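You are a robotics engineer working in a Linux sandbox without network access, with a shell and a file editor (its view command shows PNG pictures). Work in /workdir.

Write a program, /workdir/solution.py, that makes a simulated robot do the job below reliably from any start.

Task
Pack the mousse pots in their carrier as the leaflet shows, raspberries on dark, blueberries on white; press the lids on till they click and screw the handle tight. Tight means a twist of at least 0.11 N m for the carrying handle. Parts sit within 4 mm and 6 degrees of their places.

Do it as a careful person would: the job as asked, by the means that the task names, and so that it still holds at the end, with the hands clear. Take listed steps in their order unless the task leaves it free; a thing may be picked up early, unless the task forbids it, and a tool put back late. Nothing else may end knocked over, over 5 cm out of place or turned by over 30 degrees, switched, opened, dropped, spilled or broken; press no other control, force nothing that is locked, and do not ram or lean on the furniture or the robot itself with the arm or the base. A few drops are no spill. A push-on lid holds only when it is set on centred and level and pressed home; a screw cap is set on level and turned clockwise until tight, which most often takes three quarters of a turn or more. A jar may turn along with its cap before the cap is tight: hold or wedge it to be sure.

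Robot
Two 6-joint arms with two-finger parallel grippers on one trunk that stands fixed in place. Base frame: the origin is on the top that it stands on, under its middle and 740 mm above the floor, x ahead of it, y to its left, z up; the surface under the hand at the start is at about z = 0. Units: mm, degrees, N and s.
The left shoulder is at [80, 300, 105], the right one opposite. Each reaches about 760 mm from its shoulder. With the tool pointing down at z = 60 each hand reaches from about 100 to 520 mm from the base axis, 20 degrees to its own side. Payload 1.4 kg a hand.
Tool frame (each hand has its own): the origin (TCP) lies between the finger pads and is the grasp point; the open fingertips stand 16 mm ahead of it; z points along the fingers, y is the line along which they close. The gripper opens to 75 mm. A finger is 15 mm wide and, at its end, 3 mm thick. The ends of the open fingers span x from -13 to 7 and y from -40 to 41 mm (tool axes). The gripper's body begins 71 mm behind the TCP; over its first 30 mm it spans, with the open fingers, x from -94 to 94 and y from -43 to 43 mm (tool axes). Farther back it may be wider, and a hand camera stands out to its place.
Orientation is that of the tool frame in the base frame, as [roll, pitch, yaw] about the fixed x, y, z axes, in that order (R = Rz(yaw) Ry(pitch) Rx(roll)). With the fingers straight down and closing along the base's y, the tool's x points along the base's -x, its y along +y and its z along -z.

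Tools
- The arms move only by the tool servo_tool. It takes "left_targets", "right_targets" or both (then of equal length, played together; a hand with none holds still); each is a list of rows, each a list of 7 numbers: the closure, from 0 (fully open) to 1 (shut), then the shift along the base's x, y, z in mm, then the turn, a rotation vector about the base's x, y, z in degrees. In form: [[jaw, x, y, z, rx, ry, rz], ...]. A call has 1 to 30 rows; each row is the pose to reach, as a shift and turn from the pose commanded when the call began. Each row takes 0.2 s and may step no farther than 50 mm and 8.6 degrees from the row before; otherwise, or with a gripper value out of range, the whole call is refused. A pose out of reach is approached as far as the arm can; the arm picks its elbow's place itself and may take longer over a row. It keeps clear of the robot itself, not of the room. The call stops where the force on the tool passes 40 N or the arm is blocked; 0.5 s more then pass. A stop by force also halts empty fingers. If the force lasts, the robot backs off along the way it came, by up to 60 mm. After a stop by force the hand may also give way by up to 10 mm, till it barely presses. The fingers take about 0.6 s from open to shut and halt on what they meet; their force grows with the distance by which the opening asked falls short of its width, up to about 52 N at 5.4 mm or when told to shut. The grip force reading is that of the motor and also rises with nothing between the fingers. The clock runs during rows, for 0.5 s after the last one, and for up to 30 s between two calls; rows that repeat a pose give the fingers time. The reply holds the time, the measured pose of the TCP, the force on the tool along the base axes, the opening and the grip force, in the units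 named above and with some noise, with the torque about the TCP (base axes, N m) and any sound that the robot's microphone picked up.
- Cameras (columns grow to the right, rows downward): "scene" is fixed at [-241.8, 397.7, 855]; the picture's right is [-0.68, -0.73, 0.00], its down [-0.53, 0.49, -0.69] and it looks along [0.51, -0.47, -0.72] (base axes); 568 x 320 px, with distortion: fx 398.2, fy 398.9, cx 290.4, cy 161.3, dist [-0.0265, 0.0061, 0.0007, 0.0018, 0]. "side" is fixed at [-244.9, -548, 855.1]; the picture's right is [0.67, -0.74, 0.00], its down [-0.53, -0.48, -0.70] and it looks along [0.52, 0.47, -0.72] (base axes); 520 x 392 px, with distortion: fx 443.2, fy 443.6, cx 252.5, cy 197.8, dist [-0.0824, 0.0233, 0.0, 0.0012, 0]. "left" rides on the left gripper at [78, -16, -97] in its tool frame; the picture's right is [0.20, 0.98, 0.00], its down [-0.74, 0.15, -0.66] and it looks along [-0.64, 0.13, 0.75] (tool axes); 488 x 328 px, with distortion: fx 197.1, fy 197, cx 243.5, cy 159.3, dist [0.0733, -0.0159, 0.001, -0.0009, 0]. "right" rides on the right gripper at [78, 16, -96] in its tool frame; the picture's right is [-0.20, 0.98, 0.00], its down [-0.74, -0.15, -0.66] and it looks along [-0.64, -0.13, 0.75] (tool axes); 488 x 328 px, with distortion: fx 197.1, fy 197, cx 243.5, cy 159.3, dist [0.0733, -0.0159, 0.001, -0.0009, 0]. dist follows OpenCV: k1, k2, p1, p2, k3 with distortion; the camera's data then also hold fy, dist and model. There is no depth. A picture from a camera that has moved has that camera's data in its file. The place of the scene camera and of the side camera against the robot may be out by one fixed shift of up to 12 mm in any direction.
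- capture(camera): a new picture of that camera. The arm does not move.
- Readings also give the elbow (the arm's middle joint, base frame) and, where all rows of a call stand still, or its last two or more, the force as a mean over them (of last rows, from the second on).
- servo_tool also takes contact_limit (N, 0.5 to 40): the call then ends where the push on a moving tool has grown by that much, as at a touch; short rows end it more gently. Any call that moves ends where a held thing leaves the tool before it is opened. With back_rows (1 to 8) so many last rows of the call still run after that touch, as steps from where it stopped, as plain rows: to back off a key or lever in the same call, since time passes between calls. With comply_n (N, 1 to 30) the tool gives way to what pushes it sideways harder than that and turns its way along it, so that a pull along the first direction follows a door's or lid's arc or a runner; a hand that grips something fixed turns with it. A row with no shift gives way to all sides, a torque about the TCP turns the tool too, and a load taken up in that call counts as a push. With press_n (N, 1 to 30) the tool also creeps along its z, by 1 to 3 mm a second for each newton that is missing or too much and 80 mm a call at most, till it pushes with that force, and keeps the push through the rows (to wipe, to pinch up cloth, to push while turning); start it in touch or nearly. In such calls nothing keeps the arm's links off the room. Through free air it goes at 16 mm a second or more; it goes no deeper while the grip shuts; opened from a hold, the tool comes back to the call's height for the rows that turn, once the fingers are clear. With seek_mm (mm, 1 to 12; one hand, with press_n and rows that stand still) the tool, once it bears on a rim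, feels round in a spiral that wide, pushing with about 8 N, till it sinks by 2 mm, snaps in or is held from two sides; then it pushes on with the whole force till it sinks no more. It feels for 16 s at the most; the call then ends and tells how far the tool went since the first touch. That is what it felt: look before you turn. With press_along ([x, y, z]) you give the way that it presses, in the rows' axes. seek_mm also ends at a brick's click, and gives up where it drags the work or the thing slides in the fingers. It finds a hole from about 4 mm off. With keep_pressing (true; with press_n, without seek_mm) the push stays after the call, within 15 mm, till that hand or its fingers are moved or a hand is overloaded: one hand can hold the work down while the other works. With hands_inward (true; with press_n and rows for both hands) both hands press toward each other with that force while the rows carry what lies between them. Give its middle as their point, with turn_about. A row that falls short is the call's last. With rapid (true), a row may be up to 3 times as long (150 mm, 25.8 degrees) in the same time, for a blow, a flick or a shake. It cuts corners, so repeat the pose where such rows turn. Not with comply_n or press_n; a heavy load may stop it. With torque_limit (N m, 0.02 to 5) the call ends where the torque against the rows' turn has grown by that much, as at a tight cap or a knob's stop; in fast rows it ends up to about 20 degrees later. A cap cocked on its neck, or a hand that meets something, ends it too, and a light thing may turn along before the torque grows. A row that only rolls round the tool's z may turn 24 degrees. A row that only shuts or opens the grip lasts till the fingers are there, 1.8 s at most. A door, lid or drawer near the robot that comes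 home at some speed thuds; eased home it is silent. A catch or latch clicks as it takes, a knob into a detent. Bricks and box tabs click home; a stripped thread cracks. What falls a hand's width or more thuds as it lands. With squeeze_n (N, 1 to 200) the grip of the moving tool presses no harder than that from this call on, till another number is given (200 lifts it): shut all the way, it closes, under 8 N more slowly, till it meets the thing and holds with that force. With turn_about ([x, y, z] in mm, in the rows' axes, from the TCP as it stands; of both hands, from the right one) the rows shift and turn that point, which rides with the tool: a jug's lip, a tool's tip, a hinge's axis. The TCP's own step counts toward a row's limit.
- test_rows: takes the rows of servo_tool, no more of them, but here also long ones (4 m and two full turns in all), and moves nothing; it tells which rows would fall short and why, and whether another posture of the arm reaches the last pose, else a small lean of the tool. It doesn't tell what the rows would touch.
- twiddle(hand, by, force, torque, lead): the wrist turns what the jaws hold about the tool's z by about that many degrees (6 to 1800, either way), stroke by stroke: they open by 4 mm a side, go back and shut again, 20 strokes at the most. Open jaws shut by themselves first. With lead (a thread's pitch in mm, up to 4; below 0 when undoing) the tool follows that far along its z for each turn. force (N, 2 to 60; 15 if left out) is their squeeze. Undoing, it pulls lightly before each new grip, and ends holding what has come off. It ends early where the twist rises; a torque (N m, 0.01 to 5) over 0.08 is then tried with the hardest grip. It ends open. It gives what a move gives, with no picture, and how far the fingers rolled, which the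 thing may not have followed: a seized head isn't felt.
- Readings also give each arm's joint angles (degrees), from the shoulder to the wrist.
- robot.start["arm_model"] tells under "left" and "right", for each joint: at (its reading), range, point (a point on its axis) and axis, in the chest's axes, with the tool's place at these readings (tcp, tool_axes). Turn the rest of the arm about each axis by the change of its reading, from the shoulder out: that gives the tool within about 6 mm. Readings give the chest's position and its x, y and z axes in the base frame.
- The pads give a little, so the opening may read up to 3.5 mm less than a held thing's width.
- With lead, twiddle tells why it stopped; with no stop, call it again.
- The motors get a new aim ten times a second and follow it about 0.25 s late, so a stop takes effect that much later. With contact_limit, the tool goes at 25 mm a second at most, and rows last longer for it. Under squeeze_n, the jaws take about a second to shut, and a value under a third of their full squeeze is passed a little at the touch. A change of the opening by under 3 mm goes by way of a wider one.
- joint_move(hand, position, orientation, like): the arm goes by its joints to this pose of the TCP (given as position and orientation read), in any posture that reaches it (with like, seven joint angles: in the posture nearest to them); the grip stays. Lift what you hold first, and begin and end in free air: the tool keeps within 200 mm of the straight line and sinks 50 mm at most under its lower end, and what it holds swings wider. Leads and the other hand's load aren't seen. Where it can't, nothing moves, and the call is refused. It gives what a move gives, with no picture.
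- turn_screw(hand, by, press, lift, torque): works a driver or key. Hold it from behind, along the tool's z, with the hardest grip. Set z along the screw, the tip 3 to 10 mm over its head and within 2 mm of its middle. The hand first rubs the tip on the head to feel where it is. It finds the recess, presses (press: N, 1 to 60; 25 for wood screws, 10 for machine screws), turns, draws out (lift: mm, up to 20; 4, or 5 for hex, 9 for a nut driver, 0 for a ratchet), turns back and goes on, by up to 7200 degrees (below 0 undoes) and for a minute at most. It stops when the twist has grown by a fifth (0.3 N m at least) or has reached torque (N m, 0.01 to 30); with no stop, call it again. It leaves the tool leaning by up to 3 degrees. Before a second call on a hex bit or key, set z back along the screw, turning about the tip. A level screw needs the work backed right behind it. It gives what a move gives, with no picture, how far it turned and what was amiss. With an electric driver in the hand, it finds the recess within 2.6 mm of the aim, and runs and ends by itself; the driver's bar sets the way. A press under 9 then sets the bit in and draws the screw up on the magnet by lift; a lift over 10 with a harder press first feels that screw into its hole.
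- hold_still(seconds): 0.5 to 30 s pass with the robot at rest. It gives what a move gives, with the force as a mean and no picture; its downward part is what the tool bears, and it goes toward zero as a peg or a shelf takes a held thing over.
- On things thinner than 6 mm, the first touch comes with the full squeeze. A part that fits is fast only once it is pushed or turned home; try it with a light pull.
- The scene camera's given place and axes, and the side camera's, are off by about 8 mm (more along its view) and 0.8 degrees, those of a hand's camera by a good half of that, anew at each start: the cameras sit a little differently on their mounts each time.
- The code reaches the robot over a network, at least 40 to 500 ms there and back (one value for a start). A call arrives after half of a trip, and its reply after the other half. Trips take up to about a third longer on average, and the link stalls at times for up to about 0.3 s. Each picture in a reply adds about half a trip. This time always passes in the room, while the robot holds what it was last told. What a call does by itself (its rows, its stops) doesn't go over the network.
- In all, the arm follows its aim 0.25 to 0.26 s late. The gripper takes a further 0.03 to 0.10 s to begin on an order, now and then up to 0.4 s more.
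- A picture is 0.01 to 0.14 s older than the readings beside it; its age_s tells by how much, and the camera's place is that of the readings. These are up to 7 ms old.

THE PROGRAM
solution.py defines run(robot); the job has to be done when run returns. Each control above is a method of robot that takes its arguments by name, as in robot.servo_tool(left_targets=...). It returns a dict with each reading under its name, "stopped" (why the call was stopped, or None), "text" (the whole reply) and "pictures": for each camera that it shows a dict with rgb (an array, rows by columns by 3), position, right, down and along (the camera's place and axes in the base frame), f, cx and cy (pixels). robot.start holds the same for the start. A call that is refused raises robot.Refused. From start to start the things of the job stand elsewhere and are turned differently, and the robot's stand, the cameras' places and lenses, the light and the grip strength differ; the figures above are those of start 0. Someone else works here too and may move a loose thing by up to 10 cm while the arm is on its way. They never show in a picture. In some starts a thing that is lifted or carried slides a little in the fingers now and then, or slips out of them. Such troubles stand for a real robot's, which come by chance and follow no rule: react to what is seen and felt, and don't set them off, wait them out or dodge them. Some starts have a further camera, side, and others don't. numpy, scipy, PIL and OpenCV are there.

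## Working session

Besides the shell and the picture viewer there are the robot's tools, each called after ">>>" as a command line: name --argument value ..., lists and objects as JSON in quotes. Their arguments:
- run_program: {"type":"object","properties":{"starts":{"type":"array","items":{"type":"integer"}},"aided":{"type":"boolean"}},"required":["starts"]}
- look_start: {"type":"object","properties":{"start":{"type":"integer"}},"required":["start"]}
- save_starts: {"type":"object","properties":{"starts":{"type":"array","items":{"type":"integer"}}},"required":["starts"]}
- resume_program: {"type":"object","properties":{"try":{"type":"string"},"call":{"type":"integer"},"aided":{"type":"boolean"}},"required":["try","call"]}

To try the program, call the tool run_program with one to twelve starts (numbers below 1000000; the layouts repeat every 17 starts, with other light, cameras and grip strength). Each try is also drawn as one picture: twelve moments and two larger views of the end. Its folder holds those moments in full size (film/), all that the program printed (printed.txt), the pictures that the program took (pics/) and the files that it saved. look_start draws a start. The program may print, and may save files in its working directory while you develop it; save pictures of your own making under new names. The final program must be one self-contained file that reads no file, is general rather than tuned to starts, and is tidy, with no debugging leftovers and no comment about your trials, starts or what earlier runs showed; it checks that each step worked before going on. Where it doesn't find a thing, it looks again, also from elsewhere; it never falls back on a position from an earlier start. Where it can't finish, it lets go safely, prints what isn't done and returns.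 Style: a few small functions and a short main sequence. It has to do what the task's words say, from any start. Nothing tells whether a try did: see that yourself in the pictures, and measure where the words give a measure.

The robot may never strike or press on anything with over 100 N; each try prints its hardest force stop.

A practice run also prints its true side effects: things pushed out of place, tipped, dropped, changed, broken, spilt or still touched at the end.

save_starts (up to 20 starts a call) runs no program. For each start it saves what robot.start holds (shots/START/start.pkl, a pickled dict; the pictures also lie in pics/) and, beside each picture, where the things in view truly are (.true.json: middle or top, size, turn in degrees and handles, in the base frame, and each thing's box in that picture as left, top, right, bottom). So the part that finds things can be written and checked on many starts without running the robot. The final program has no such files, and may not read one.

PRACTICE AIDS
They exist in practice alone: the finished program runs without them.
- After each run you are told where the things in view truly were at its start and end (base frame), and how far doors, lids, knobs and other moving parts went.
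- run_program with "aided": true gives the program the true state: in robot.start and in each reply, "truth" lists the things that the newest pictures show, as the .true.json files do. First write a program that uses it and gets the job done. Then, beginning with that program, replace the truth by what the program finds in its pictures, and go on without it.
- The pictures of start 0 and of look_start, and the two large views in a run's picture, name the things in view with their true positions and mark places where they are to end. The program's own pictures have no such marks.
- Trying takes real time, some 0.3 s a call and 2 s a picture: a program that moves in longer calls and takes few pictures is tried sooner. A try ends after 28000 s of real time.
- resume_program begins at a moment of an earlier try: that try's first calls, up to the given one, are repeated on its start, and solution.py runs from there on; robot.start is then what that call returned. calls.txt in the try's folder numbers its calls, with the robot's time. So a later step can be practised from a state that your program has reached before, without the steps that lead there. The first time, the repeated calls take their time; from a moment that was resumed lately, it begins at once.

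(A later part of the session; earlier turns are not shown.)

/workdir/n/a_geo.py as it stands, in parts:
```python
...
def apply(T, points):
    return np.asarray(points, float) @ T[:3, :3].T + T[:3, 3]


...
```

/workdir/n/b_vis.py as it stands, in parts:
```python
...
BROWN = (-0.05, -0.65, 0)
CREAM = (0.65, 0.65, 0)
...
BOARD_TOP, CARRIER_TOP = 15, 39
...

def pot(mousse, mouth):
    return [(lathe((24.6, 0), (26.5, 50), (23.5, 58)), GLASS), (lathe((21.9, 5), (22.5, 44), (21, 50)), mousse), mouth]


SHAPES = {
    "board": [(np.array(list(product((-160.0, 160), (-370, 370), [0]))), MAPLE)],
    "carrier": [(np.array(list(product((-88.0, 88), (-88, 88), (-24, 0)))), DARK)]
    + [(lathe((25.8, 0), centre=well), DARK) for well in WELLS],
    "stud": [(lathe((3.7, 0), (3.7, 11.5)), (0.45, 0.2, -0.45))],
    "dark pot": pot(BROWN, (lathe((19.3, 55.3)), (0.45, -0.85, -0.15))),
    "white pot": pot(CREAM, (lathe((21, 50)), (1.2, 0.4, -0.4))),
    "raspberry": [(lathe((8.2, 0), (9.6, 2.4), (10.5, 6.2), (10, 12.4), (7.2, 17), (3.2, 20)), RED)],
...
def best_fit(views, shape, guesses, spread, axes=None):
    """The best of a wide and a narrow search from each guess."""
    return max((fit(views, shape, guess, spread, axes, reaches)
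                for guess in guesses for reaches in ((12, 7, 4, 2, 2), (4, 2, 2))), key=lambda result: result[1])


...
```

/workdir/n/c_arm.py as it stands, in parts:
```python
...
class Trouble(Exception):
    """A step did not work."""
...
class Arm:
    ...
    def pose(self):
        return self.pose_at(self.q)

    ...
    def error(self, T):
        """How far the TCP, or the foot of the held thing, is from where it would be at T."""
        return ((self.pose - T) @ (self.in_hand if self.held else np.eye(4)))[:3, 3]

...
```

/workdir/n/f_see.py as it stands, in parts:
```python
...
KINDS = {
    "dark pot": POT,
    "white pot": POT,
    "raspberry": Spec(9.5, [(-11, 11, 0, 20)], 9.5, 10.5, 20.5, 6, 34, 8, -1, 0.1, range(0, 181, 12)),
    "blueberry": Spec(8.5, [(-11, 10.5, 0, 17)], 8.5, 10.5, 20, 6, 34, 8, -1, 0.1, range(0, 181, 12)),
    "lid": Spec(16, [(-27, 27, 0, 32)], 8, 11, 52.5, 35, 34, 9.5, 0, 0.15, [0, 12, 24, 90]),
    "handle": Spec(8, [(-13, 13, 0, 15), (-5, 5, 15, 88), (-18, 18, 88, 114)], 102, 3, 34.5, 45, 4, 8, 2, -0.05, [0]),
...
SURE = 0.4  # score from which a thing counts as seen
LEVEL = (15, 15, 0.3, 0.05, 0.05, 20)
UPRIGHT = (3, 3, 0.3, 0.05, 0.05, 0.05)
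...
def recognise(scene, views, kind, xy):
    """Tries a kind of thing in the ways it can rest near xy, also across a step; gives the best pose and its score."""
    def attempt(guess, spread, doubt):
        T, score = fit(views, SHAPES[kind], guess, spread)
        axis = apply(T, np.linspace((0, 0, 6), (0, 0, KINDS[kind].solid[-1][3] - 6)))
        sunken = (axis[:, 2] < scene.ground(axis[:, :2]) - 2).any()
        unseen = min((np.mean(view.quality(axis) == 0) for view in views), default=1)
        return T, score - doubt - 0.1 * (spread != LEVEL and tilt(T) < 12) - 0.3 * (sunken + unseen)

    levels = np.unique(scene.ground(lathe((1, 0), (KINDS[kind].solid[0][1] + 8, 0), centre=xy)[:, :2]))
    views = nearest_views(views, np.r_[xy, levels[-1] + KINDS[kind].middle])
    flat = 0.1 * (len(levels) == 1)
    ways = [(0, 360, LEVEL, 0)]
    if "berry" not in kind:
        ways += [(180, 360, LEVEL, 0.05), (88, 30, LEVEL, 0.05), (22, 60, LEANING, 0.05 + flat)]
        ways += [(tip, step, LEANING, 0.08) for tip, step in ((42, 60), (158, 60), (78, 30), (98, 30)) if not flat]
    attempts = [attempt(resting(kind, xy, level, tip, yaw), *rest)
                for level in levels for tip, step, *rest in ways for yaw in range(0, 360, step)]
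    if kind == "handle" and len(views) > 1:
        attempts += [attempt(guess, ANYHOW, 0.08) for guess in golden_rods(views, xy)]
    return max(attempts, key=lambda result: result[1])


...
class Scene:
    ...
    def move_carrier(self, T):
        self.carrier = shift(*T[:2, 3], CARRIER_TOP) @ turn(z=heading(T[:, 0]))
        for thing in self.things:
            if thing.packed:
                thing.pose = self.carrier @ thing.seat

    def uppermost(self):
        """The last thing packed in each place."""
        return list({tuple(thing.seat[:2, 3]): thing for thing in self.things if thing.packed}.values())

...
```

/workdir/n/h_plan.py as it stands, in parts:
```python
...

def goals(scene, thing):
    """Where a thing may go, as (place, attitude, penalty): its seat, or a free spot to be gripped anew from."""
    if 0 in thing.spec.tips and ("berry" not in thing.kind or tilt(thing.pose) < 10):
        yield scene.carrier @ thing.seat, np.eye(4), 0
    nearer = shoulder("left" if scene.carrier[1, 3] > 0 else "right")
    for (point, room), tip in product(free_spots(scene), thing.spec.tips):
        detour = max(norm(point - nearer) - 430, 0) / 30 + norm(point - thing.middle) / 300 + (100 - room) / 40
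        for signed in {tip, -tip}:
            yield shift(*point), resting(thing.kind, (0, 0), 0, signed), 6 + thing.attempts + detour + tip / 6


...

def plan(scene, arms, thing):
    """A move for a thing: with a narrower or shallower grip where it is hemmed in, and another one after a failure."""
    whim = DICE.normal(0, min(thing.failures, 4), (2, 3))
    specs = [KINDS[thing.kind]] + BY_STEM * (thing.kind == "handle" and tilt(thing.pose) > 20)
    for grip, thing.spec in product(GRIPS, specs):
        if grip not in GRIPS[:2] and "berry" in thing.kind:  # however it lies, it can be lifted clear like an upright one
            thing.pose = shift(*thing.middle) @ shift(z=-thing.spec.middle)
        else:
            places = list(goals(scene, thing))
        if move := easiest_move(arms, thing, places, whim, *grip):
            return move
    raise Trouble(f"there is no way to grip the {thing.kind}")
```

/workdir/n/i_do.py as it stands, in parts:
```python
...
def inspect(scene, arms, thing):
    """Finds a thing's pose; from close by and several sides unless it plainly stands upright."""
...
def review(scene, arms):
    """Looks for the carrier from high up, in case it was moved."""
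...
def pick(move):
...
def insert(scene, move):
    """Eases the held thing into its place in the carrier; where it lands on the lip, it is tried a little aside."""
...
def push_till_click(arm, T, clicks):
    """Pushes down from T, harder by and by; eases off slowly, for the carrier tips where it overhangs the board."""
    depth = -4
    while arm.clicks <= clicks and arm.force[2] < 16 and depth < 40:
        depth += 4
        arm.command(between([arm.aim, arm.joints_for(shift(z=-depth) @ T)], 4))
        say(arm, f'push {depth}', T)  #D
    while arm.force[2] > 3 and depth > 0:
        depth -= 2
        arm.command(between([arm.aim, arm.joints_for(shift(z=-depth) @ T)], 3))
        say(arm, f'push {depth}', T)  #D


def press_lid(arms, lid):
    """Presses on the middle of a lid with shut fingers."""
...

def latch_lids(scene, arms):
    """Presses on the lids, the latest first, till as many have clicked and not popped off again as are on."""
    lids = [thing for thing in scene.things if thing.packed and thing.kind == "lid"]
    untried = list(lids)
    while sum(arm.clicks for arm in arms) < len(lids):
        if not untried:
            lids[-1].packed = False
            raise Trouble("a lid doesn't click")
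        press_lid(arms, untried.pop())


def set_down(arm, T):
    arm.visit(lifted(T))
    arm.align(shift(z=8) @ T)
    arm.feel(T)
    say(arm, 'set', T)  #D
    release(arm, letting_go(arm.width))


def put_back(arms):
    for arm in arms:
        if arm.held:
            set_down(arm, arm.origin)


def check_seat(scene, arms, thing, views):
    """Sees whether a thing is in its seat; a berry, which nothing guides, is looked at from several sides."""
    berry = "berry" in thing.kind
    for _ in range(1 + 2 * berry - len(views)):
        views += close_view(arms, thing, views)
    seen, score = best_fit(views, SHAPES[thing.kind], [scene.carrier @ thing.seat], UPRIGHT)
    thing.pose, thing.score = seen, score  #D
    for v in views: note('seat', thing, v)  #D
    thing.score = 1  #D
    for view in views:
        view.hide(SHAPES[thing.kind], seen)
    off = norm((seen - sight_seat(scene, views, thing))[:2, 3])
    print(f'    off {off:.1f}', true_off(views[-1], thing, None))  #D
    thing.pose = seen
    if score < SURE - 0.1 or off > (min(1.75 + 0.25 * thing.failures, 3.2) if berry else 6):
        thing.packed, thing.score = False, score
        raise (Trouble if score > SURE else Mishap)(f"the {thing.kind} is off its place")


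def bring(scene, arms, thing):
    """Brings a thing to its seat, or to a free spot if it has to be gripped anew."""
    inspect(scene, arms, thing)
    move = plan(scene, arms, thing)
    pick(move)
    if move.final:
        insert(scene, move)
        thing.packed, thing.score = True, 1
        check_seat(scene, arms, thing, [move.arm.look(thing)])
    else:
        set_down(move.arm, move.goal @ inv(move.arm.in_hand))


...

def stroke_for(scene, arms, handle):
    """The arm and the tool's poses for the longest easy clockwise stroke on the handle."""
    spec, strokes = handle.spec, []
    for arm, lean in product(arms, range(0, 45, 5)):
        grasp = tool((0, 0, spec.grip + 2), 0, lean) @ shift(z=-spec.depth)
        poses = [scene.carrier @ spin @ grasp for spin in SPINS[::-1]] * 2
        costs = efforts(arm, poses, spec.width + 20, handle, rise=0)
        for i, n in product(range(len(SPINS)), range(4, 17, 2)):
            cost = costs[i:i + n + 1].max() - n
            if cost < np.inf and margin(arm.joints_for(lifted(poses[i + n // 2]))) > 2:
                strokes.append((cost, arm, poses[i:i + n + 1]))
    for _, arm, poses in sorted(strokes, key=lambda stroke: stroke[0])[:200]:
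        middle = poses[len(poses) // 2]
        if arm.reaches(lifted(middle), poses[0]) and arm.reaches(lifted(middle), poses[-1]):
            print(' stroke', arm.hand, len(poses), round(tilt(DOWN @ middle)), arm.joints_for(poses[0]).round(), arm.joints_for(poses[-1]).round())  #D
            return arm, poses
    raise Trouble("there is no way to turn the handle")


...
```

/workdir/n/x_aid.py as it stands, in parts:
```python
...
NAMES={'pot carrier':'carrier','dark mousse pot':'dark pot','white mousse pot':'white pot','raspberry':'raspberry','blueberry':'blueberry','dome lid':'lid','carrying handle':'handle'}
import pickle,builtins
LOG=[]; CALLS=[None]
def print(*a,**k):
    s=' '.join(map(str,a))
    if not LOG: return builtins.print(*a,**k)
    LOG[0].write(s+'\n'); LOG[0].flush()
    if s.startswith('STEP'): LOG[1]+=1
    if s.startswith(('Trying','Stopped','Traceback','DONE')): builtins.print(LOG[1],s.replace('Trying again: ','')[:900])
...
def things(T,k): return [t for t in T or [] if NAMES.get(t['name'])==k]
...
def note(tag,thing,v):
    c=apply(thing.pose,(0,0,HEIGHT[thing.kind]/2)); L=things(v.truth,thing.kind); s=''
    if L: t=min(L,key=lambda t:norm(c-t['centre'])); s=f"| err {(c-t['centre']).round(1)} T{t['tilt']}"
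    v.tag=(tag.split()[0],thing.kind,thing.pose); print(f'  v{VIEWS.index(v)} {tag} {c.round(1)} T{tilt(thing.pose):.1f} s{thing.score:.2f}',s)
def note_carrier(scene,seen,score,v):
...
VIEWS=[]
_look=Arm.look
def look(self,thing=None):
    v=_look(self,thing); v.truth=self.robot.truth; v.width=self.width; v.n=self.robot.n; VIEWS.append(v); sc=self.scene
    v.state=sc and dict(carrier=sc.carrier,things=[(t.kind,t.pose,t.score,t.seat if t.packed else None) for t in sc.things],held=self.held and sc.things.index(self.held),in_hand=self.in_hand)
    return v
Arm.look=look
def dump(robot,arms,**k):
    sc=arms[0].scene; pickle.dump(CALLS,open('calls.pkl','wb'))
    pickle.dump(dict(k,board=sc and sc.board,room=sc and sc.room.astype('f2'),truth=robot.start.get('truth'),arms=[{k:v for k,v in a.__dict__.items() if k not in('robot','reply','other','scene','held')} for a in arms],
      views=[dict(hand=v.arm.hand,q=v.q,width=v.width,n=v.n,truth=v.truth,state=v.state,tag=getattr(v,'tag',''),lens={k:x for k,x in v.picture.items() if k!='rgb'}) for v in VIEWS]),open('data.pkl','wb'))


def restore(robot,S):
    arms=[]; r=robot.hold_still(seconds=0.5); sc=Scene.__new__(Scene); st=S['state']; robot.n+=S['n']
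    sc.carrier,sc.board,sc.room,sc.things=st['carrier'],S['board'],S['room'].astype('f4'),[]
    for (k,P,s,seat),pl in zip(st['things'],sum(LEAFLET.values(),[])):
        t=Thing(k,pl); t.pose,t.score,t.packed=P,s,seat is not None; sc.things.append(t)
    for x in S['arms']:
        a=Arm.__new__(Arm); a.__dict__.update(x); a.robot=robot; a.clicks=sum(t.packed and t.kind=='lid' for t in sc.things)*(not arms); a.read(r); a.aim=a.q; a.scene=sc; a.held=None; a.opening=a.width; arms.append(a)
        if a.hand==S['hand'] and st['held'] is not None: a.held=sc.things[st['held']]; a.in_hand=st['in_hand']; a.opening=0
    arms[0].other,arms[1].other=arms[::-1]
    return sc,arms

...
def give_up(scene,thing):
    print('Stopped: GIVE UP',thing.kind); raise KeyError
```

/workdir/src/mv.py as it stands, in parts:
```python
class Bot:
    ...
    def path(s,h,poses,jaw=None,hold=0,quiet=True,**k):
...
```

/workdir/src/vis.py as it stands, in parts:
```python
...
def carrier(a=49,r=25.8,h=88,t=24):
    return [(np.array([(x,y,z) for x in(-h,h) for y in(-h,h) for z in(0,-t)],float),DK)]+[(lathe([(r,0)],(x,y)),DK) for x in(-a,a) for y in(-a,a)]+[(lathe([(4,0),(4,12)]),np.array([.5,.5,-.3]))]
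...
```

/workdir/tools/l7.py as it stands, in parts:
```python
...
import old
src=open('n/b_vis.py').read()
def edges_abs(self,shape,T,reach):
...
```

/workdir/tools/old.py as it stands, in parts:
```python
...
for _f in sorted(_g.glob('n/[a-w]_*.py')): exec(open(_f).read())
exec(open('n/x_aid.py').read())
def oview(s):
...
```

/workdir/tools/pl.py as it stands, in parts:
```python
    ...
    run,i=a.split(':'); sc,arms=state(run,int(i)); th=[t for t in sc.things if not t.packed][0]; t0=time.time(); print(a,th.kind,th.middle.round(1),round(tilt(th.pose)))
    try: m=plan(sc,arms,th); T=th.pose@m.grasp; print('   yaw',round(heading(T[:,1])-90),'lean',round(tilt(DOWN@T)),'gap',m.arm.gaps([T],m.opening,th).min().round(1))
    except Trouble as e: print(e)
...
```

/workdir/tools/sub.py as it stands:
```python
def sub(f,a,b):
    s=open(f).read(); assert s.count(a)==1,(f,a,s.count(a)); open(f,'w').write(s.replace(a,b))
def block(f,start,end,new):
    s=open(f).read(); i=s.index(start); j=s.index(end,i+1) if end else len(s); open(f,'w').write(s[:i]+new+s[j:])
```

```bash
cd /workdir; export OMP_NUM_THREADS=1 OPENBLAS_NUM_THREADS=1; cat > /tmp/e.py <<'E'
import sys; sys.path.insert(0,'tools')
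from sub import *
f='n/i_do.py'
sub(f,'''    depth = -4
    while arm.clicks <= clicks and arm.force[2] < 16 and depth < 40:
''','''    depth, start = -4, arm.error(T)
    while arm.clicks <= clicks and arm.force[2] < 16 and depth < 40 and norm((arm.error(T) - start)[:2]) < 4:
''')
sub(f,'''"""Pushes down from T, harder by and by; eases off slowly, for the carrier tips where it overhangs the board."""''',
'''"""Pushes down from T, ever harder unless the hand skids; eases off slowly, for an overhanging carrier rocks."""''')
sub(f,'''    seen, score = best_fit(views, SHAPES[thing.kind], [scene.carrier @ thing.seat], UPRIGHT)
    thing.pose, thing.score = seen, score  #D''','''    in_sight = [(np.maximum(points, (-99, -99, -thing.spec.seat)), colour) for points, colour in SHAPES[thing.kind]]
    seen, score = best_fit(views, in_sight, [scene.carrier @ thing.seat], UPRIGHT)
    thing.pose, thing.score = seen, score  #D''')
sub(f,"    if score < SURE - 0.1 or off >","    if score < SURE - 0.15 or off >")
block(f,'def bring(','def stroke_for','''def bring(scene, arms, thing, may_pack):
    """Brings a thing to its seat, or to a free spot if it has to be gripped anew or has to leave the carrier."""
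    inspect(scene, arms, thing)
    if not may_pack and abs(apply(inv(scene.carrier), thing.middle)[:2]).max() > 100:
        return
    move = plan(scene, arms, thing, may_pack)
    pick(move)
    if move.final:
        insert(scene, move)
        thing.packed, thing.score = True, 1
        check_seat(scene, arms, thing, [move.arm.look(thing)])
    else:
        set_down(move.arm, move.goal @ inv(move.arm.in_hand))


def pack(scene, arms):
    """Packs all things in the leaflet's order; after a mishap, it clears the carrier and checks what is packed."""
    doubtful = scene.uppermost()
    upset = bool(doubtful)
    while waiting := doubtful + [thing for thing in scene.things if not thing.packed]:
        thing = waiting[0]
        if not thing.attempts: print('STEP', thing.kind, thing.seat[:2, 3], arms[0].robot.n)  #D
        thing.attempts += 1
        if thing.failures > 7: give_up(scene, thing); doubtful = []; continue  #D
        if thing.attempts > 24:
            raise Trouble(f"a {thing.kind} could not be packed")
        try:
            if upset:
                put_back(arms)
                review(scene, arms)
            if thing.packed:
                check_seat(scene, arms, thing, [])
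            else:
                bring(scene, arms, thing, may_pack=not doubtful)
            doubtful, upset = doubtful[1:], False
            if not doubtful:
                latch_lids(scene, arms)
        except Trouble as trouble:
            print(f"Trying again: {trouble}.")
            thing.failures, upset = thing.failures + 1, True
            if isinstance(trouble, Mishap):
                doubtful = [thing] + scene.uppermost()


''')
f='n/h_plan.py'
sub(f,'def goals(scene, thing):','def goals(scene, thing, may_pack):')
sub(f,'    if 0 in thing.spec.tips and (','    if may_pack and 0 in thing.spec.tips and (')
sub(f,'def plan(scene, arms, thing):','def plan(scene, arms, thing, may_pack):')
sub(f,'list(goals(scene, thing))','list(goals(scene, thing, may_pack))')
sub('tools/pl.py','plan(sc,arms,th)','plan(sc,arms,th,True)')
f='n/f_see.py'
sub(f,'[0, 12, 24, 90])','[0, 12, 24, 94])')
sub(f,'(88, 30, LEVEL, 0.05)','(92 if kind == "lid" else 88, 30, LEVEL, 0.05)')
f='n/x_aid.py'
sub(f,"v.tag=(tag.split()[0],thing.kind,thing.pose); print(f'  v{VIEWS.index(v)} ","VIEWS[v.i].tag=(tag.split()[0],thing.kind,thing.pose); print(f'  v{v.i} ")
block(f,'def look(self','Arm.look=look','''def look(self,thing=None):
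    v=_look(self,thing); v.truth=self.robot.truth; v.i=len(VIEWS); sc=self.scene
    VIEWS.append(types.SimpleNamespace(i=v.i,hand=self.hand,q=v.q,width=self.width,n=self.robot.n,truth=v.truth,tag='',lens={k:x for k,x in v.picture.items() if k!='rgb'},
      state=sc and dict(carrier=sc.carrier,things=[(t.kind,t.pose,t.score,t.seat if t.packed else None) for t in sc.things],held=self.held and sc.things.index(self.held),in_hand=self.in_hand)))
    if time.time()-T0>CAP*60: raise KeyError('CAP')
    return v
''')
block(f,"      views=[dict(hand=v.arm.hand","\n\n\ndef restore","      views=[v.__dict__ for v in VIEWS]),open('data.pkl','wb')); print('rss',resource.getrusage(0).ru_maxrss//1024,'cpu',round(time.process_time()),'wall',round(time.time()-T0))")
sub(f,"import pickle,builtins","import pickle,builtins,types,time,resource\nT0=time.time(); CAP=80")
E
python3 /tmp/e.py; ./mk; cat tools/fake4.py; time python3 tools/fake4.py 19 | tail -5; tail -3 log.txt
```

```text
exec(open('tools/fake2.py').read().split('old.run(F)')[0])
_f=Arm.follow
def follow(self,path,**k):
    if min(map(margin,path))<-2: builtins.print(self.q.round(),np.array(path).round()[::2],self.pose[:3,3],sep='\n'); import traceback; traceback.print_stack(limit=5); sys.exit()
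    return _f(self,path,**k)
Arm.follow=follow
old.run(F)
14 the handle doesn't get tight.
15 the handle doesn't get tight.
16 Stopped: the handle doesn't get tight. Not done: tightening the handle.
  #128 t0 round [-0. -0.  0. -0.  0. -0.] F [0.3, 0.0, -0.2] w 74.0 snaps 4
  #129 t0 grip [-0. -0.  0. -0.  0. -0.] F [0.3, 0.0, -0.2] w 52 snaps 4
  v18 gripped [115. 149.  26.] T88.0 s0.90 
real	2m4.290s
user	2m3.931s
sys	0m0.221s
```

```bash
cd /workdir; export OMP_NUM_THREADS=1 OPENBLAS_NUM_THREADS=1; cat > /tmp/e.py <<'E'
import sys; sys.path.insert(0,'tools')
from sub import *
f='n/i_do.py'
block(f,'def latch_lids(','def set_down','''def all_latched(scene, arms):
    """Whether as many lids have clicked and not popped off again as are on."""
    return sum(arm.clicks for arm in arms) >= len(scene.packed("lid"))


def latch_lids(scene, arms):
    """Presses on the lids, the latest first, till all are latched."""
    untried = scene.packed("lid")
    while not all_latched(scene, arms):
        if not untried:
            scene.packed("lid")[-1].packed = False
            raise Trouble("a lid doesn't click")
        press_lid(arms, untried.pop())


''')
sub(f,'''    berry = "berry" in thing.kind
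''','''    if thing.kind == "lid" and all_latched(scene, arms):
        return
    berry = "berry" in thing.kind
''')
sub('n/f_see.py','''    def uppermost(self):''','''    def packed(self, kind):
        return [thing for thing in self.things if thing.packed and kind in thing.kind]

    def uppermost(self):''')
sub('n/f_see.py','''        for thing in self.things:
            if thing.packed and "pot" in thing.kind:
                height[norm(xy - thing.pose[:2, 3], axis=-1) < 26] = CARRIER_TOP + KINDS["lid"].seat
''','''        for pot in self.packed("pot"):
            height[norm(xy - pot.pose[:2, 3], axis=-1) < 26] = CARRIER_TOP + KINDS["lid"].seat
''')
sub('n/b_vis.py','def pot(mousse','def pot_shape(mousse'); sub('n/b_vis.py','pot(BROWN','pot_shape(BROWN'); sub('n/b_vis.py','pot(CREAM','pot_shape(CREAM')
sub(f,"        thing.packed, thing.score = True, 1\n","        thing.pose, thing.score, thing.packed = scene.carrier @ thing.seat, 1, True\n")
E
python3 /tmp/e.py; ./mk; time python3 tools/fake4.py 23 | tail -5; cat tools/fake2.py | head -20; free -m
```

```text
# dry run: kinematic fake robot + fake vision on a saved layout
import sys,os; sys.path[:0]=['tools']
from j3 import layout, R
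import j3, old
from old import *
class Fake:
    Refused=ValueError
    def __init__(s,n):
        s.start=pickle.load(open(f'shots/{n}/start.pkl','rb')); s.r=dict(s.start,stopped=None,text=''); s.t=0; s.pics=0
    def servo_tool(s,**k):
        for h in SIDE:
            if h+'_targets' in k:
                rows=np.array(k[h+'_targets']); p=np.array(s.r[h+'_position']); R=Rotation.from_euler('xyz',s.r[h+'_orientation'],degrees=True)
                Rs=Rotation.from_rotvec(np.vstack([[0,0,0],rows[:,4:]]),degrees=True)
                assert len(rows)<=30 and norm(np.diff(np.vstack([[0,0,0],rows[:,1:4]]),axis=0),axis=1).max()<50 and np.degrees((Rs[1:]*Rs[:-1].inv()).magnitude()).max()<8.6
                s.r[h+'_position']=p+rows[-1,1:4]; s.r[h+'_orientation']=(Rs[-1]*R).as_euler('xyz',degrees=True); s.t+=len(rows)*.2+.8
                s.r[h+'_grip_width']=max(75*(1-rows[-1,0]),s.w); s.r['heard']='snap' if s.r[h+'_position'][2]<(85 if n%2 else 115) and s.w>52 and (n%2 or s.r[h+'_position'][2]>114) else ''
        return dict(s.r)
    def hold_still(s,**k): s.t+=.8; return dict(s.r)
    def capture(s,camera): s.pics+=1; return s.start
               total        used        free      shared  buff/cache   available
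Mem:            3984         432        3448          13         347        3552
Swap:              0           0           0
Traceback (most recent call last):
  File "/workdir/tools/fake4.py", line 1, in <module>
    exec(open('tools/fake2.py').read().split('old.run(F)')[0])
    ~~~~^^^^^^^^^^^^^^^^^^^^^^^^^^^^^^^^^^^^^^^^^^^^^^^^^^^^^^
  File "<string>", line 23, in <module>
  File "<string>", line 9, in __init__
FileNotFoundError: [Errno 2] No such file or directory: 'shots/23/start.pkl'

real	0m0.352s
user	0m0.317s
sys	0m0.036s
```

```bash
cd /workdir; export OMP_NUM_THREADS=1 OPENBLAS_NUM_THREADS=1; time python3 tools/fake4.py 11 | tail -5
```

```text
14 the handle doesn't get tight.
15 the handle doesn't get tight.
16 Stopped: the handle doesn't get tight. Not done: tightening the handle.
real	1m23.803s
user	1m23.485s
sys	0m0.212s
```

>>> run_program --starts '[113,102,103,104,107,109,110,115,117]'

```text
start 113: the program ran to its end; ended at 1879 s after 1371 calls; force stops 0; side effects: none; picture: runs/030_start113/film.png
truly, at the start (base frame, mm): pot carrier middle [214.0, -72.0, 33.0], turned 153.0 degrees; dark mousse pot middle [353.0, 129.0, 44.0], turned 134.0 degrees; raspberry middle [500.0, 140.0, 25.0], turned -105.0 degrees; white mousse pot middle [444.0, 49.0, 44.0], turned 52.0 degrees; blueberry middle [361.0, 29.0, 24.0], turned -77.0 degrees; white mousse pot middle [385.0, 304.0, 44.0], turned -62.0 degrees; blueberry middle [264.0, 335.0, 9.0], turned -111.0 degrees; dark mousse pot middle [392.0, -41.0, 44.0], turned -150.0 degrees; raspberry middle [146.0, 120.0, 10.0], turned -90.0 degrees; dome lid middle [259.0, -405.0, 31.0], turned -37.0 degrees; dome lid middle [473.0, -216.0, 31.0], turned 42.0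 degrees; dome lid middle [379.0, -260.0, 31.0], turned -135.0 degrees; dome lid middle [492.0, -125.0, 31.0], turned 148.0 degrees; carrying handle middle [335.0, -365.0, 31.0], turned -152.0 degrees; maple board middle [353.0, -60.0, 8.0], turned -90.0 degrees; mousse pot leaflet middle [640.0, -60.0, 133.0], turned -90.0 degrees
truly, at the end (base frame, mm): pot carrier middle [212.0, -71.0, 33.0], turned 153.0 degrees; dark mousse pot middle [189.0, -6.0, 52.0], turned 97.0 degrees; raspberry middle [189.0, -7.0, 83.0], turned -149.0 degrees; white mousse pot middle [277.0, -49.0, 52.0], turned 34.0 degrees; blueberry middle [145.0, -94.0, 82.0], turned -104.0 degrees; white mousse pot middle [146.0, -93.0, 52.0], turned -131.0 degrees; blueberry middle [276.0, -50.0, 82.0], turned 143.0 degrees; dark mousse pot middle [234.0, -137.0, 52.0], turned -155.0 degrees; raspberry middle [235.0, -136.0, 83.0], turned 149.0 degrees; dome lid middle [146.0, -93.0, 89.0], turned 47.0 degrees; dome lid middle [277.0, -49.0, 89.0], turned 80.0 degrees; dome lid middle [189.0, -6.0, 89.0], turned -72.0 degrees; dome lid middle [234.0, -137.0, 89.0], turned 165.0 degrees; carrying handle middle [212.0, -71.0, 96.0], turned 146.0 degrees
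13 the handle slipped out of the fingers.
13 the handle slipped out of the fingers.
13 the handle is off its place.
14 DONE

start 102: the program ran to its end; ended at 1600 s after 1319 calls; force stops 0; side effects: none; picture: runs/030_start102/film.png
truly, at the start (base frame, mm): pot carrier middle [220.0, -115.0, 33.0], turned -113.0 degrees; dark mousse pot middle [443.0, 116.0, 44.0], turned -54.0 degrees; raspberry middle [386.0, 242.0, 25.0], turned -23.0 degrees; white mousse pot middle [115.0, 149.0, 26.0], turned 85.0 degrees; blueberry middle [317.0, 284.0, 24.0], turned 116.0 degrees; white mousse pot middle [329.0, 169.0, 44.0], turned -59.0 degrees; blueberry middle [242.0, 190.0, 24.0], turned 178.0 degrees; dark mousse pot middle [397.0, -59.0, 44.0], turned -4.0 degrees; raspberry middle [490.0, -177.0, 25.0], turned -174.0 degrees; dome lid middle [490.0, -263.0, 31.0], turned -108.0 degrees; dome lid middle [483.0, -110.0, 31.0], turned 54.0 degrees; dome lid middle [499.0, -414.0, 31.0], turned 30.0 degrees; dome lid middle [287.0, -381.0, 31.0], turned -133.0 degrees; carrying handle middle [378.0, -305.0, 72.0], turned 64.0 degrees; maple board middle [351.0, -76.0, 8.0], turned -89.0 degrees; mousse pot leaflet middle [637.0, -50.0, 133.0], turned -90.0 degrees
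truly, at the end (base frame, mm): pot carrier middle [219.0, -114.0, 33.0], turned -113.0 degrees; dark mousse pot middle [283.0, -89.0, 52.0], turned -92.0 degrees; raspberry middle [152.0, -142.0, 83.0], turned -70.0 degrees; white mousse pot middle [243.0, -179.0, 52.0], turned -15.0 degrees; blueberry middle [242.0, -179.0, 82.0], turned 43.0 degrees; white mousse pot middle [193.0, -50.0, 52.0], turned -101.0 degrees; blueberry middle [193.0, -51.0, 82.0], turned 144.0 degrees; dark mousse pot middle [153.0, -141.0, 52.0], turned 22.0 degrees; raspberry middle [283.0, -89.0, 83.0], turned -149.0 degrees; dome lid middle [283.0, -89.0, 89.0], turned -77.0 degrees; dome lid middle [153.0, -141.0, 89.0], turned 85.0 degrees; dome lid middle [193.0, -50.0, 89.0], turned 93.0 degrees; dome lid middle [243.0, -179.0, 89.0], turned -131.0 degrees; carrying handle middle [219.0, -114.0, 96.0], turned -126.0 degrees
6 the raspberry is off its place.
13 the handle is off its place.
14 DONE

start 103: the program ran to its end; ended at 3174 s after 1828 calls; force stops 0; side effects: none; picture: runs/030_start103/film.png
truly, at the start (base frame, mm): pot carrier middle [364.0, -29.0, 33.0], turned 93.0 degrees; dark mousse pot middle [431.0, 106.0, 44.0], turned -89.0 degrees; raspberry middle [327.0, 149.0, 25.0], turned 2.0 degrees; white mousse pot middle [495.0, 216.0, 44.0], turned 14.0 degrees; blueberry middle [235.0, 22.0, 24.0], turned 38.0 degrees; white mousse pot middle [401.0, 333.0, 35.0], turned -94.0 degrees; blueberry middle [302.0, 342.0, 9.0], turned 35.0 degrees; dark mousse pot middle [220.0, 299.0, 44.0], turned -67.0 degrees; raspberry middle [156.0, 6.0, 10.0], turned -138.0 degrees; dome lid middle [248.0, -354.0, 31.0], turned 88.0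 degrees; dome lid middle [456.0, -202.0, 31.0], turned -13.0 degrees; dome lid middle [380.0, -259.0, 31.0], turned 92.0 degrees; dome lid middle [198.0, -63.0, 31.0], turned -23.0 degrees; carrying handle middle [390.0, -350.0, 72.0], turned 26.0 degrees; maple board middle [353.0, -65.0, 8.0], turned -89.0 degrees; mousse pot leaflet middle [631.0, -115.0, 133.0], turned -90.0 degrees
truly, at the end (base frame, mm): pot carrier middle [364.0, -29.0, 33.0], turned 93.0 degrees; dark mousse pot middle [411.0, 22.0, 52.0], turned -80.0 degrees; raspberry middle [413.0, 24.0, 83.0], turned 41.0 degrees; white mousse pot middle [414.0, -75.0, 52.0], turned -25.0 degrees; white mousse pot middle [314.0, 17.0, 52.0], turned 123.0 degrees; blueberry middle [413.0, -74.0, 82.0], turned -22.0 degrees; dark mousse pot middle [317.0, -81.0, 52.0], turned -138.0 degrees; raspberry middle [316.0, -81.0, 83.0], turned -122.0 degrees; dome lid middle [411.0, 22.0, 89.0], turned 169.0 degrees; dome lid middle [314.0, 17.0, 89.0], turned 31.0 degrees; dome lid middle [317.0, -81.0, 89.0], turned 87.0 degrees; dome lid middle [414.0, -75.0, 89.0], turned -50.0 degrees; carrying handle middle [364.0, -29.0, 96.0], turned 79.0 degrees
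5 the raspberry is off its place.
5 the raspberry is off its place.
5 the raspberry is off its place.
5 the raspberry is off its place.
6 the raspberry is off its place.
6 the right arm finds no clear way.
7 the blueberry is off its place.
7 the blueberry is off its place.
14 DONE

start 104: the program ran to its end; ended at 1833 s after 1349 calls; force stops 0; side effects: none; picture: runs/030_start104/film.png
truly, at the start (base frame, mm): pot carrier middle [235.0, -225.0, 33.0], turned 171.0 degrees; dark mousse pot middle [317.0, 129.0, 44.0], turned 83.0 degrees; raspberry middle [215.0, 31.0, 25.0], turned -115.0 degrees; white mousse pot middle [436.0, 299.0, 44.0], turned -44.0 degrees; blueberry middle [317.0, 258.0, 24.0], turned 3.0 degrees; white mousse pot middle [169.0, 257.0, 35.0], turned 38.0 degrees; blueberry middle [279.0, 345.0, 9.0], turned 45.0 degrees; dark mousse pot middle [141.0, 164.0, 26.0], turned 104.0 degrees; raspberry middle [494.0, -26.0, 25.0], turned 139.0 degrees; dome lid middle [203.0, -73.0, 31.0], turned 107.0 degrees; dome lid middle [346.0, -428.0, 31.0], turned 173.0 degrees; dome lid middle [487.0, -105.0, 31.0], turned 145.0 degrees; dome lid middle [239.0, -396.0, 31.0], turned -159.0 degrees; carrying handle middle [453.0, -223.0, 72.0], turned -17.0 degrees; maple board middle [358.0, -70.0, 8.0], turned -90.0 degrees; mousse pot leaflet middle [642.0, -60.0, 133.0], turned -90.0 degrees
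truly, at the end (base frame, mm): pot carrier middle [235.0, -225.0, 33.0], turned 171.0 degrees; dark mousse pot middle [194.0, -169.0, 52.0], turned 32.0 degrees; raspberry middle [195.0, -169.0, 83.0], turned -144.0 degrees; white mousse pot middle [179.0, -265.0, 52.0], turned -146.0 degrees; blueberry middle [179.0, -265.0, 82.0], turned -107.0 degrees; white mousse pot middle [291.0, -183.0, 52.0], turned -132.0 degrees; blueberry middle [279.0, 65.0, 24.0], turned 86.0 degrees; dark mousse pot middle [275.0, -281.0, 52.0], turned -178.0 degrees; raspberry middle [276.0, -281.0, 83.0], turned 107.0 degrees; dome lid middle [203.0, -73.0, 31.0], turned 107.0 degrees; dome lid middle [346.0, -428.0, 31.0], turned 173.0 degrees; dome lid middle [487.0, -105.0, 31.0], turned 145.0 degrees; dome lid middle [239.0, -396.0, 31.0], turned -159.0 degrees; carrying handle middle [453.0, -223.0, 72.0], turned -17.0 degrees
4 the left arm finds no clear way.
8 the blueberry slipped out of the fingers.
8 the carrier can't be found.
8 the carrier can't be found.
8 the carrier can't be found.
8 the carrier can't be found.
8 the carrier can't be found.
8 the carrier can't be found.
8 the carrier can't be found.
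8 Stopped: GIVE UP blueberry
8 Traceback (most recent call last):
  File "solution.py", line 1512, in run
    retry(assemble, scene, arms)
    ~~~~~^^^^^^^^^^^^^^^^^^^^^^^
  File "solution.py", line 1484, in retry
    return step(*arguments)
  File "solution.py", line 1491, in assemble
    pack(scene, arms)
    ~~~~^^^^^^^^^^^^^
  File "solution.py", line 1402, in pack
    if thing.failures > 7: give_up(scene, thing); doubtful = []; continue  #D
                           ~~~~~~~^^^^^^^^^^^^^^
  File "solution.py", line 1594, in give_up
    print('Stopped: GIVE UP',thing.kind); raise KeyError
                                          ^^^^^^^^^^^^^^
KeyError

start 107: the program ran to its end; ended at 2089 s after 1489 calls; force stops 0; side effects: none; picture: runs/030_start107/film.png
truly, at the start (base frame, mm): pot carrier middle [229.0, 226.0, 33.0], turned -99.0 degrees; dark mousse pot middle [474.0, 367.0, 44.0], turned -50.0 degrees; raspberry middle [274.0, 532.0, 25.0], turned -116.0 degrees; white mousse pot middle [201.0, 401.0, 44.0], turned -108.0 degrees; blueberry middle [452.0, 582.0, 24.0], turned 124.0 degrees; white mousse pot middle [196.0, 677.0, 26.0], turned -168.0 degrees; blueberry middle [154.0, 511.0, 9.0], turned 79.0 degrees; dark mousse pot middle [391.0, 363.0, 44.0], turned -169.0 degrees; raspberry middle [355.0, 292.0, 25.0], turned 166.0 degrees; dome lid middle [481.0, 240.0, 31.0], turned -4.0 degrees; dome lid middle [373.0, -58.0, 31.0], turned 139.0 degrees; dome lid middle [556.0, -39.0, 16.0], turned 113.0 degrees; dome lid middle [179.0, -18.0, 26.0], turned 58.0 degrees; carrying handle middle [490.0, 59.0, 72.0], turned 81.0 degrees; maple board middle [353.0, 240.0, 8.0], turned -90.0 degrees; mousse pot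 leaflet middle [633.0, 241.0, 133.0], turned -89.0 degrees
truly, at the end (base frame, mm): pot carrier middle [230.0, 226.0, 33.0], turned -104.0 degrees; dark mousse pot middle [170.0, 191.0, 52.0], turned -96.0 degrees; raspberry middle [171.0, 191.0, 83.0], turned 161.0 degrees; white mousse pot middle [193.0, 284.0, 52.0], turned -132.0 degrees; blueberry middle [193.0, 284.0, 82.0], turned 111.0 degrees; white mousse pot middle [266.0, 165.0, 52.0], turned 131.0 degrees; blueberry middle [266.0, 165.0, 82.0], turned -15.0 degrees; dark mousse pot middle [288.0, 261.0, 52.0], turned 166.0 degrees; raspberry middle [288.0, 261.0, 83.0], turned 153.0 degrees; dome lid middle [170.0, 191.0, 89.0], turned -41.0 degrees; dome lid middle [288.0, 261.0, 89.0], turned 174.0 degrees; dome lid middle [193.0, 284.0, 89.0], turned 118.0 degrees; dome lid middle [266.0, 165.0, 89.0], turned 61.0 degrees; carrying handle middle [230.0, 226.0, 96.0], turned 78.0 degrees
13 the handle doesn't go into its place.
14 DONE

start 109: the program ran to its end; ended at 1559 s after 1056 calls; force stops 0; side effects: none; picture: runs/030_start109/film.png
truly, at the start (base frame, mm): pot carrier middle [268.0, -106.0, 33.0], turned 101.0 degrees; dark mousse pot middle [342.0, 110.0, 44.0], turned -150.0 degrees; raspberry middle [506.0, 194.0, 25.0], turned 170.0 degrees; white mousse pot middle [329.0, 289.0, 44.0], turned 150.0 degrees; blueberry middle [303.0, 37.0, 24.0], turned -15.0 degrees; white mousse pot middle [226.0, 35.0, 44.0], turned 178.0 degrees; blueberry middle [480.0, 272.0, 24.0], turned -157.0 degrees; dark mousse pot middle [221.0, 349.0, 29.0], turned 167.0 degrees; raspberry middle [347.0, 210.0, 25.0], turned -149.0 degrees; dome lid middle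 [541.0, -330.0, 24.0], turned -72.0 degrees; dome lid middle [373.0, -424.0, 31.0], turned -70.0 degrees; dome lid middle [428.0, -52.0, 31.0], turned 101.0 degrees; dome lid middle [479.0, -150.0, 31.0], turned 126.0 degrees; carrying handle middle [334.0, -337.0, 72.0], turned -160.0 degrees; maple board middle [354.0, -75.0, 8.0], turned -89.0 degrees; mousse pot leaflet middle [640.0, -60.0, 133.0], turned -90.0 degrees
truly, at the end (base frame, mm): pot carrier middle [268.0, -106.0, 33.0], turned 101.0 degrees; dark mousse pot middle [228.0, -163.0, 52.0], turned 172.0 degrees; raspberry middle [228.0, -165.0, 83.0], turned 121.0 degrees; white mousse pot middle [325.0, -146.0, 52.0], turned 90.0 degrees; blueberry middle [209.0, -69.0, 82.0], turned -34.0 degrees; white mousse pot middle [209.0, -68.0, 52.0], turned 169.0 degrees; blueberry middle [325.0, -146.0, 82.0], turned 152.0 degrees; dark mousse pot middle [307.0, -48.0, 52.0], turned 74.0 degrees; raspberry middle [307.0, -49.0, 83.0], turned 171.0 degrees; dome lid middle [307.0, -48.0, 89.0], turned -38.0 degrees; dome lid middle [228.0, -163.0, 89.0], turned -11.0 degrees; dome lid middle [325.0, -146.0, 89.0], turned 101.0 degrees; dome lid middle [209.0, -68.0, 89.0], turned 159.0 degrees; carrying handle middle [268.0, -106.0, 96.0], turned -107.0 degrees
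1 the dark pot is no longer where it was.
14 DONE

start 110: the program ran to its end; ended at 1833 s after 1412 calls; force stops 0; side effects: none; picture: runs/030_start110/film.png
truly, at the start (base frame, mm): pot carrier middle [330.0, -92.0, 33.0], turned -87.0 degrees; dark mousse pot middle [392.0, 200.0, 44.0], turned 44.0 degrees; raspberry middle [341.0, 104.0, 25.0], turned -50.0 degrees; white mousse pot middle [559.0, 209.0, 26.0], turned 92.0 degrees; blueberry middle [203.0, 8.0, 24.0], turned 172.0 degrees; white mousse pot middle [219.0, 241.0, 44.0], turned -109.0 degrees; blueberry middle [353.0, 297.0, 10.0], turned 6.0 degrees; dark mousse pot middle [164.0, -87.0, 29.0], turned -138.0 degrees; raspberry middle [332.0, -242.0, 25.0], turned -51.0 degrees; dome lid middle [480.0, -245.0, 31.0], turned 7.0 degrees; dome lid middle [251.0, -335.0, 31.0], turned -55.0 degrees; dome lid middle [266.0, -234.0, 31.0], turned -22.0 degrees; dome lid middle [180.0, -225.0, 25.0], turned -7.0 degrees; carrying handle middle [510.0, -371.0, 72.0], turned 152.0 degrees; maple board middle [350.0, -91.0, 8.0], turned -87.0 degrees; mousse pot leaflet middle [652.0, -130.0, 133.0], turned -90.0 degrees
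truly, at the end (base frame, mm): pot carrier middle [330.0, -92.0, 33.0], turned -87.0 degrees; dark mousse pot middle [376.0, -41.0, 52.0], turned 13.0 degrees; raspberry middle [283.0, -145.0, 83.0], turned -68.0 degrees; white mousse pot middle [279.0, -44.0, 52.0], turned 169.0 degrees; blueberry middle [279.0, -44.0, 82.0], turned 155.0 degrees; white mousse pot middle [382.0, -140.0, 52.0], turned -133.0 degrees; blueberry middle [382.0, -139.0, 82.0], turned -172.0 degrees; dark mousse pot middle [283.0, -144.0, 52.0], turned -166.0 degrees; raspberry middle [376.0, -41.0, 83.0], turned -18.0 degrees; dome lid middle [279.0, -44.0, 89.0], turned 48.0 degrees; dome lid middle [376.0, -41.0, 89.0], turned 3.0 degrees; dome lid middle [283.0, -144.0, 89.0], turned -31.0 degrees; dome lid middle [382.0, -140.0, 89.0], turned 45.0 degrees; carrying handle middle [330.0, -92.0, 96.0], turned -154.0 degrees
14 DONE

start 115: the program ran to its end; ended at 2060 s after 1491 calls; force stops 0; side effects: none; picture: runs/030_start115/film.png
truly, at the start (base frame, mm): pot carrier middle [395.0, -89.0, 33.0], turned -166.0 degrees; dark mousse pot middle [227.0, 302.0, 29.0], turned 86.0 degrees; raspberry middle [226.0, 66.0, 25.0], turned -166.0 degrees; white mousse pot middle [166.0, 229.0, 29.0], turned -91.0 degrees; blueberry middle [202.0, -180.0, 24.0], turned -129.0 degrees; white mousse pot middle [383.0, 231.0, 44.0], turned 87.0 degrees; blueberry middle [341.0, 116.0, 24.0], turned 108.0 degrees; dark mousse pot middle [305.0, 298.0, 29.0], turned -6.0 degrees; raspberry middle [211.0, -75.0, 25.0], turned -31.0 degrees; dome lid middle [179.0, -386.0, 26.0], turned 75.0 degrees; dome lid middle [245.0, -282.0, 31.0], turned 5.0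 degrees; dome lid middle [459.0, -383.0, 31.0], turned 7.0 degrees; dome lid middle [354.0, -293.0, 31.0], turned 176.0 degrees; carrying handle middle [291.0, -469.0, 72.0], turned 52.0 degrees; maple board middle [353.0, -110.0, 8.0], turned -90.0 degrees; mousse pot leaflet middle [629.0, -94.0, 133.0], turned -91.0 degrees
truly, at the end (base frame, mm): pot carrier middle [395.0, -88.0, 33.0], turned -168.0 degrees; dark mousse pot middle [337.0, -50.0, 52.0], turned 14.0 degrees; raspberry middle [452.0, -126.0, 83.0], turned 147.0 degrees; white mousse pot middle [433.0, -31.0, 52.0], turned -143.0 degrees; blueberry middle [358.0, -147.0, 82.0], turned -109.0 degrees; white mousse pot middle [358.0, -147.0, 52.0], turned 37.0 degrees; blueberry middle [433.0, -32.0, 82.0], turned 83.0 degrees; dark mousse pot middle [453.0, -127.0, 52.0], turned -23.0 degrees; raspberry middle [336.0, -50.0, 83.0], turned -23.0 degrees; dome lid middle [358.0, -147.0, 89.0], turned 89.0 degrees; dome lid middle [337.0, -50.0, 89.0], turned 57.0 degrees; dome lid middle [433.0, -31.0, 89.0], turned 51.0 degrees; dome lid middle [453.0, -127.0, 89.0], turned -165.0 degrees; carrying handle middle [395.0, -88.0, 96.0], turned 122.0 degrees
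6 the raspberry is off its place.
7 the blueberry slipped out of the fingers.
7 the blueberry is off its place.
8 what looked like a blueberry is none.
14 DONE

start 117: the program ran to its end; ended at 1793 s after 1351 calls; force stops 0; side effects: none; picture: runs/030_start117/film.png
truly, at the start (base frame, mm): pot carrier middle [333.0, 39.0, 33.0], turned -90.0 degrees; dark mousse pot middle [214.0, 440.0, 35.0], turned 72.0 degrees; raspberry middle [498.0, 144.0, 25.0], turned 170.0 degrees; white mousse pot middle [168.0, 228.0, 29.0], turned 0.0 degrees; blueberry middle [370.0, 190.0, 24.0], turned -127.0 degrees; white mousse pot middle [385.0, 395.0, 44.0], turned -103.0 degrees; blueberry middle [529.0, 279.0, 9.0], turned -148.0 degrees; dark mousse pot middle [158.0, 315.0, 29.0], turned 70.0 degrees; raspberry middle [313.0, 443.0, 10.0], turned 118.0 degrees; dome lid middle [415.0, -304.0, 31.0], turned -161.0 degrees; dome lid middle [349.0, -181.0, 31.0], turned -166.0 degrees; dome lid middle [196.0, 60.0, 31.0], turned 91.0 degrees; dome lid middle [502.0, -268.0, 31.0], turned 18.0 degrees; carrying handle middle [165.0, -120.0, 57.0], turned 27.0 degrees; maple board middle [353.0, 39.0, 8.0], turned -90.0 degrees; mousse pot leaflet middle [630.0, 34.0, 133.0], turned -90.0 degrees
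truly, at the end (base frame, mm): pot carrier middle [332.0, 41.0, 33.0], turned -90.0 degrees; dark mousse pot middle [381.0, 90.0, 52.0], turned -23.0 degrees; raspberry middle [285.0, -10.0, 83.0], turned 65.0 degrees; white mousse pot middle [282.0, 90.0, 52.0], turned -41.0 degrees; blueberry middle [282.0, 89.0, 82.0], turned -147.0 degrees; white mousse pot middle [380.0, -8.0, 52.0], turned -162.0 degrees; blueberry middle [380.0, -9.0, 82.0], turned -178.0 degrees; dark mousse pot middle [283.0, -9.0, 52.0], turned -60.0 degrees; raspberry middle [381.0, 91.0, 83.0], turned 46.0 degrees; dome lid middle [380.0, -8.0, 89.0], turned -114.0 degrees; dome lid middle [381.0, 90.0, 89.0], turned -137.0 degrees; dome lid middle [283.0, -9.0, 89.0], turned 102.0 degrees; dome lid middle [282.0, 90.0, 89.0], turned 42.0 degrees; carrying handle middle [332.0, 41.0, 96.0], turned 66.0 degrees
2 the dark pot is no longer where it was.
6 the raspberry is off its place.
6 the right arm finds no clear way.
14 DONE
```

```bash
cd /workdir; tail -qn1 runs/030_*/log.txt; grep -n "slipped" -B6 -A14 runs/030_start104/log.txt | sed 's/  */ /g' | cut -c1-150
```

```text
rss 195 cpu 183 wall 1790
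rss 193 cpu 287 wall 3063
rss 202 cpu 305 wall 1854
rss 196 cpu 250 wall 2090
rss 194 cpu 161 wall 1590
rss 192 cpu 226 wall 1998
rss 193 cpu 211 wall 1968
rss 193 cpu 220 wall 2013
rss 195 cpu 209 wall 1913
232- v133 hover [278.8 346.3 9.3] T111.0 s0.82 
233- #1335 t1800 entry [-0. 0.2 0.2 0.1 0.1 0.1] F [0.3, -0.2, 1.0] w 42.0 c 0
234- #1338 t1805 round [ 0.3 0.1 -0.4 -0.1 -0.1 -0.2] F [0.8, 0.3, -0.6] w 42.0 c 0
235- #1339 t1808 grip [-0.4 -0.1 -0.2 -0.1 -0.1 -0. ] F [-0.6, 0.3, 1.0] w 19.6 c 0
236- v134 gripped [278.4 346.2 9.3] T111.0 s0.82 
237- ! #1346 heard: thud | stopped in row 4 (left hand): the held thing left the tool; the commanded pose is now the measured one
238:Trying again: the blueberry slipped out of the fingers.
239-Trying again: the carrier can't be found.
240-Trying again: the carrier can't be found.
241-Trying again: the carrier can't be found.
242-Trying again: the carrier can't be found.
243-Trying again: the carrier can't be found.
244-Trying again: the carrier can't be found.
245-Trying again: the carrier can't be found.
246-Stopped: GIVE UP blueberry
247-Traceback (most recent call last):
248- File "solution.py", line 1512, in run
249- retry(assemble, scene, arms)
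250- ~~~~~^^^^^^^^^^^^^^^^^^^^^^^
251- File "solution.py", line 1484, in retry
252- return step(*arguments)
```

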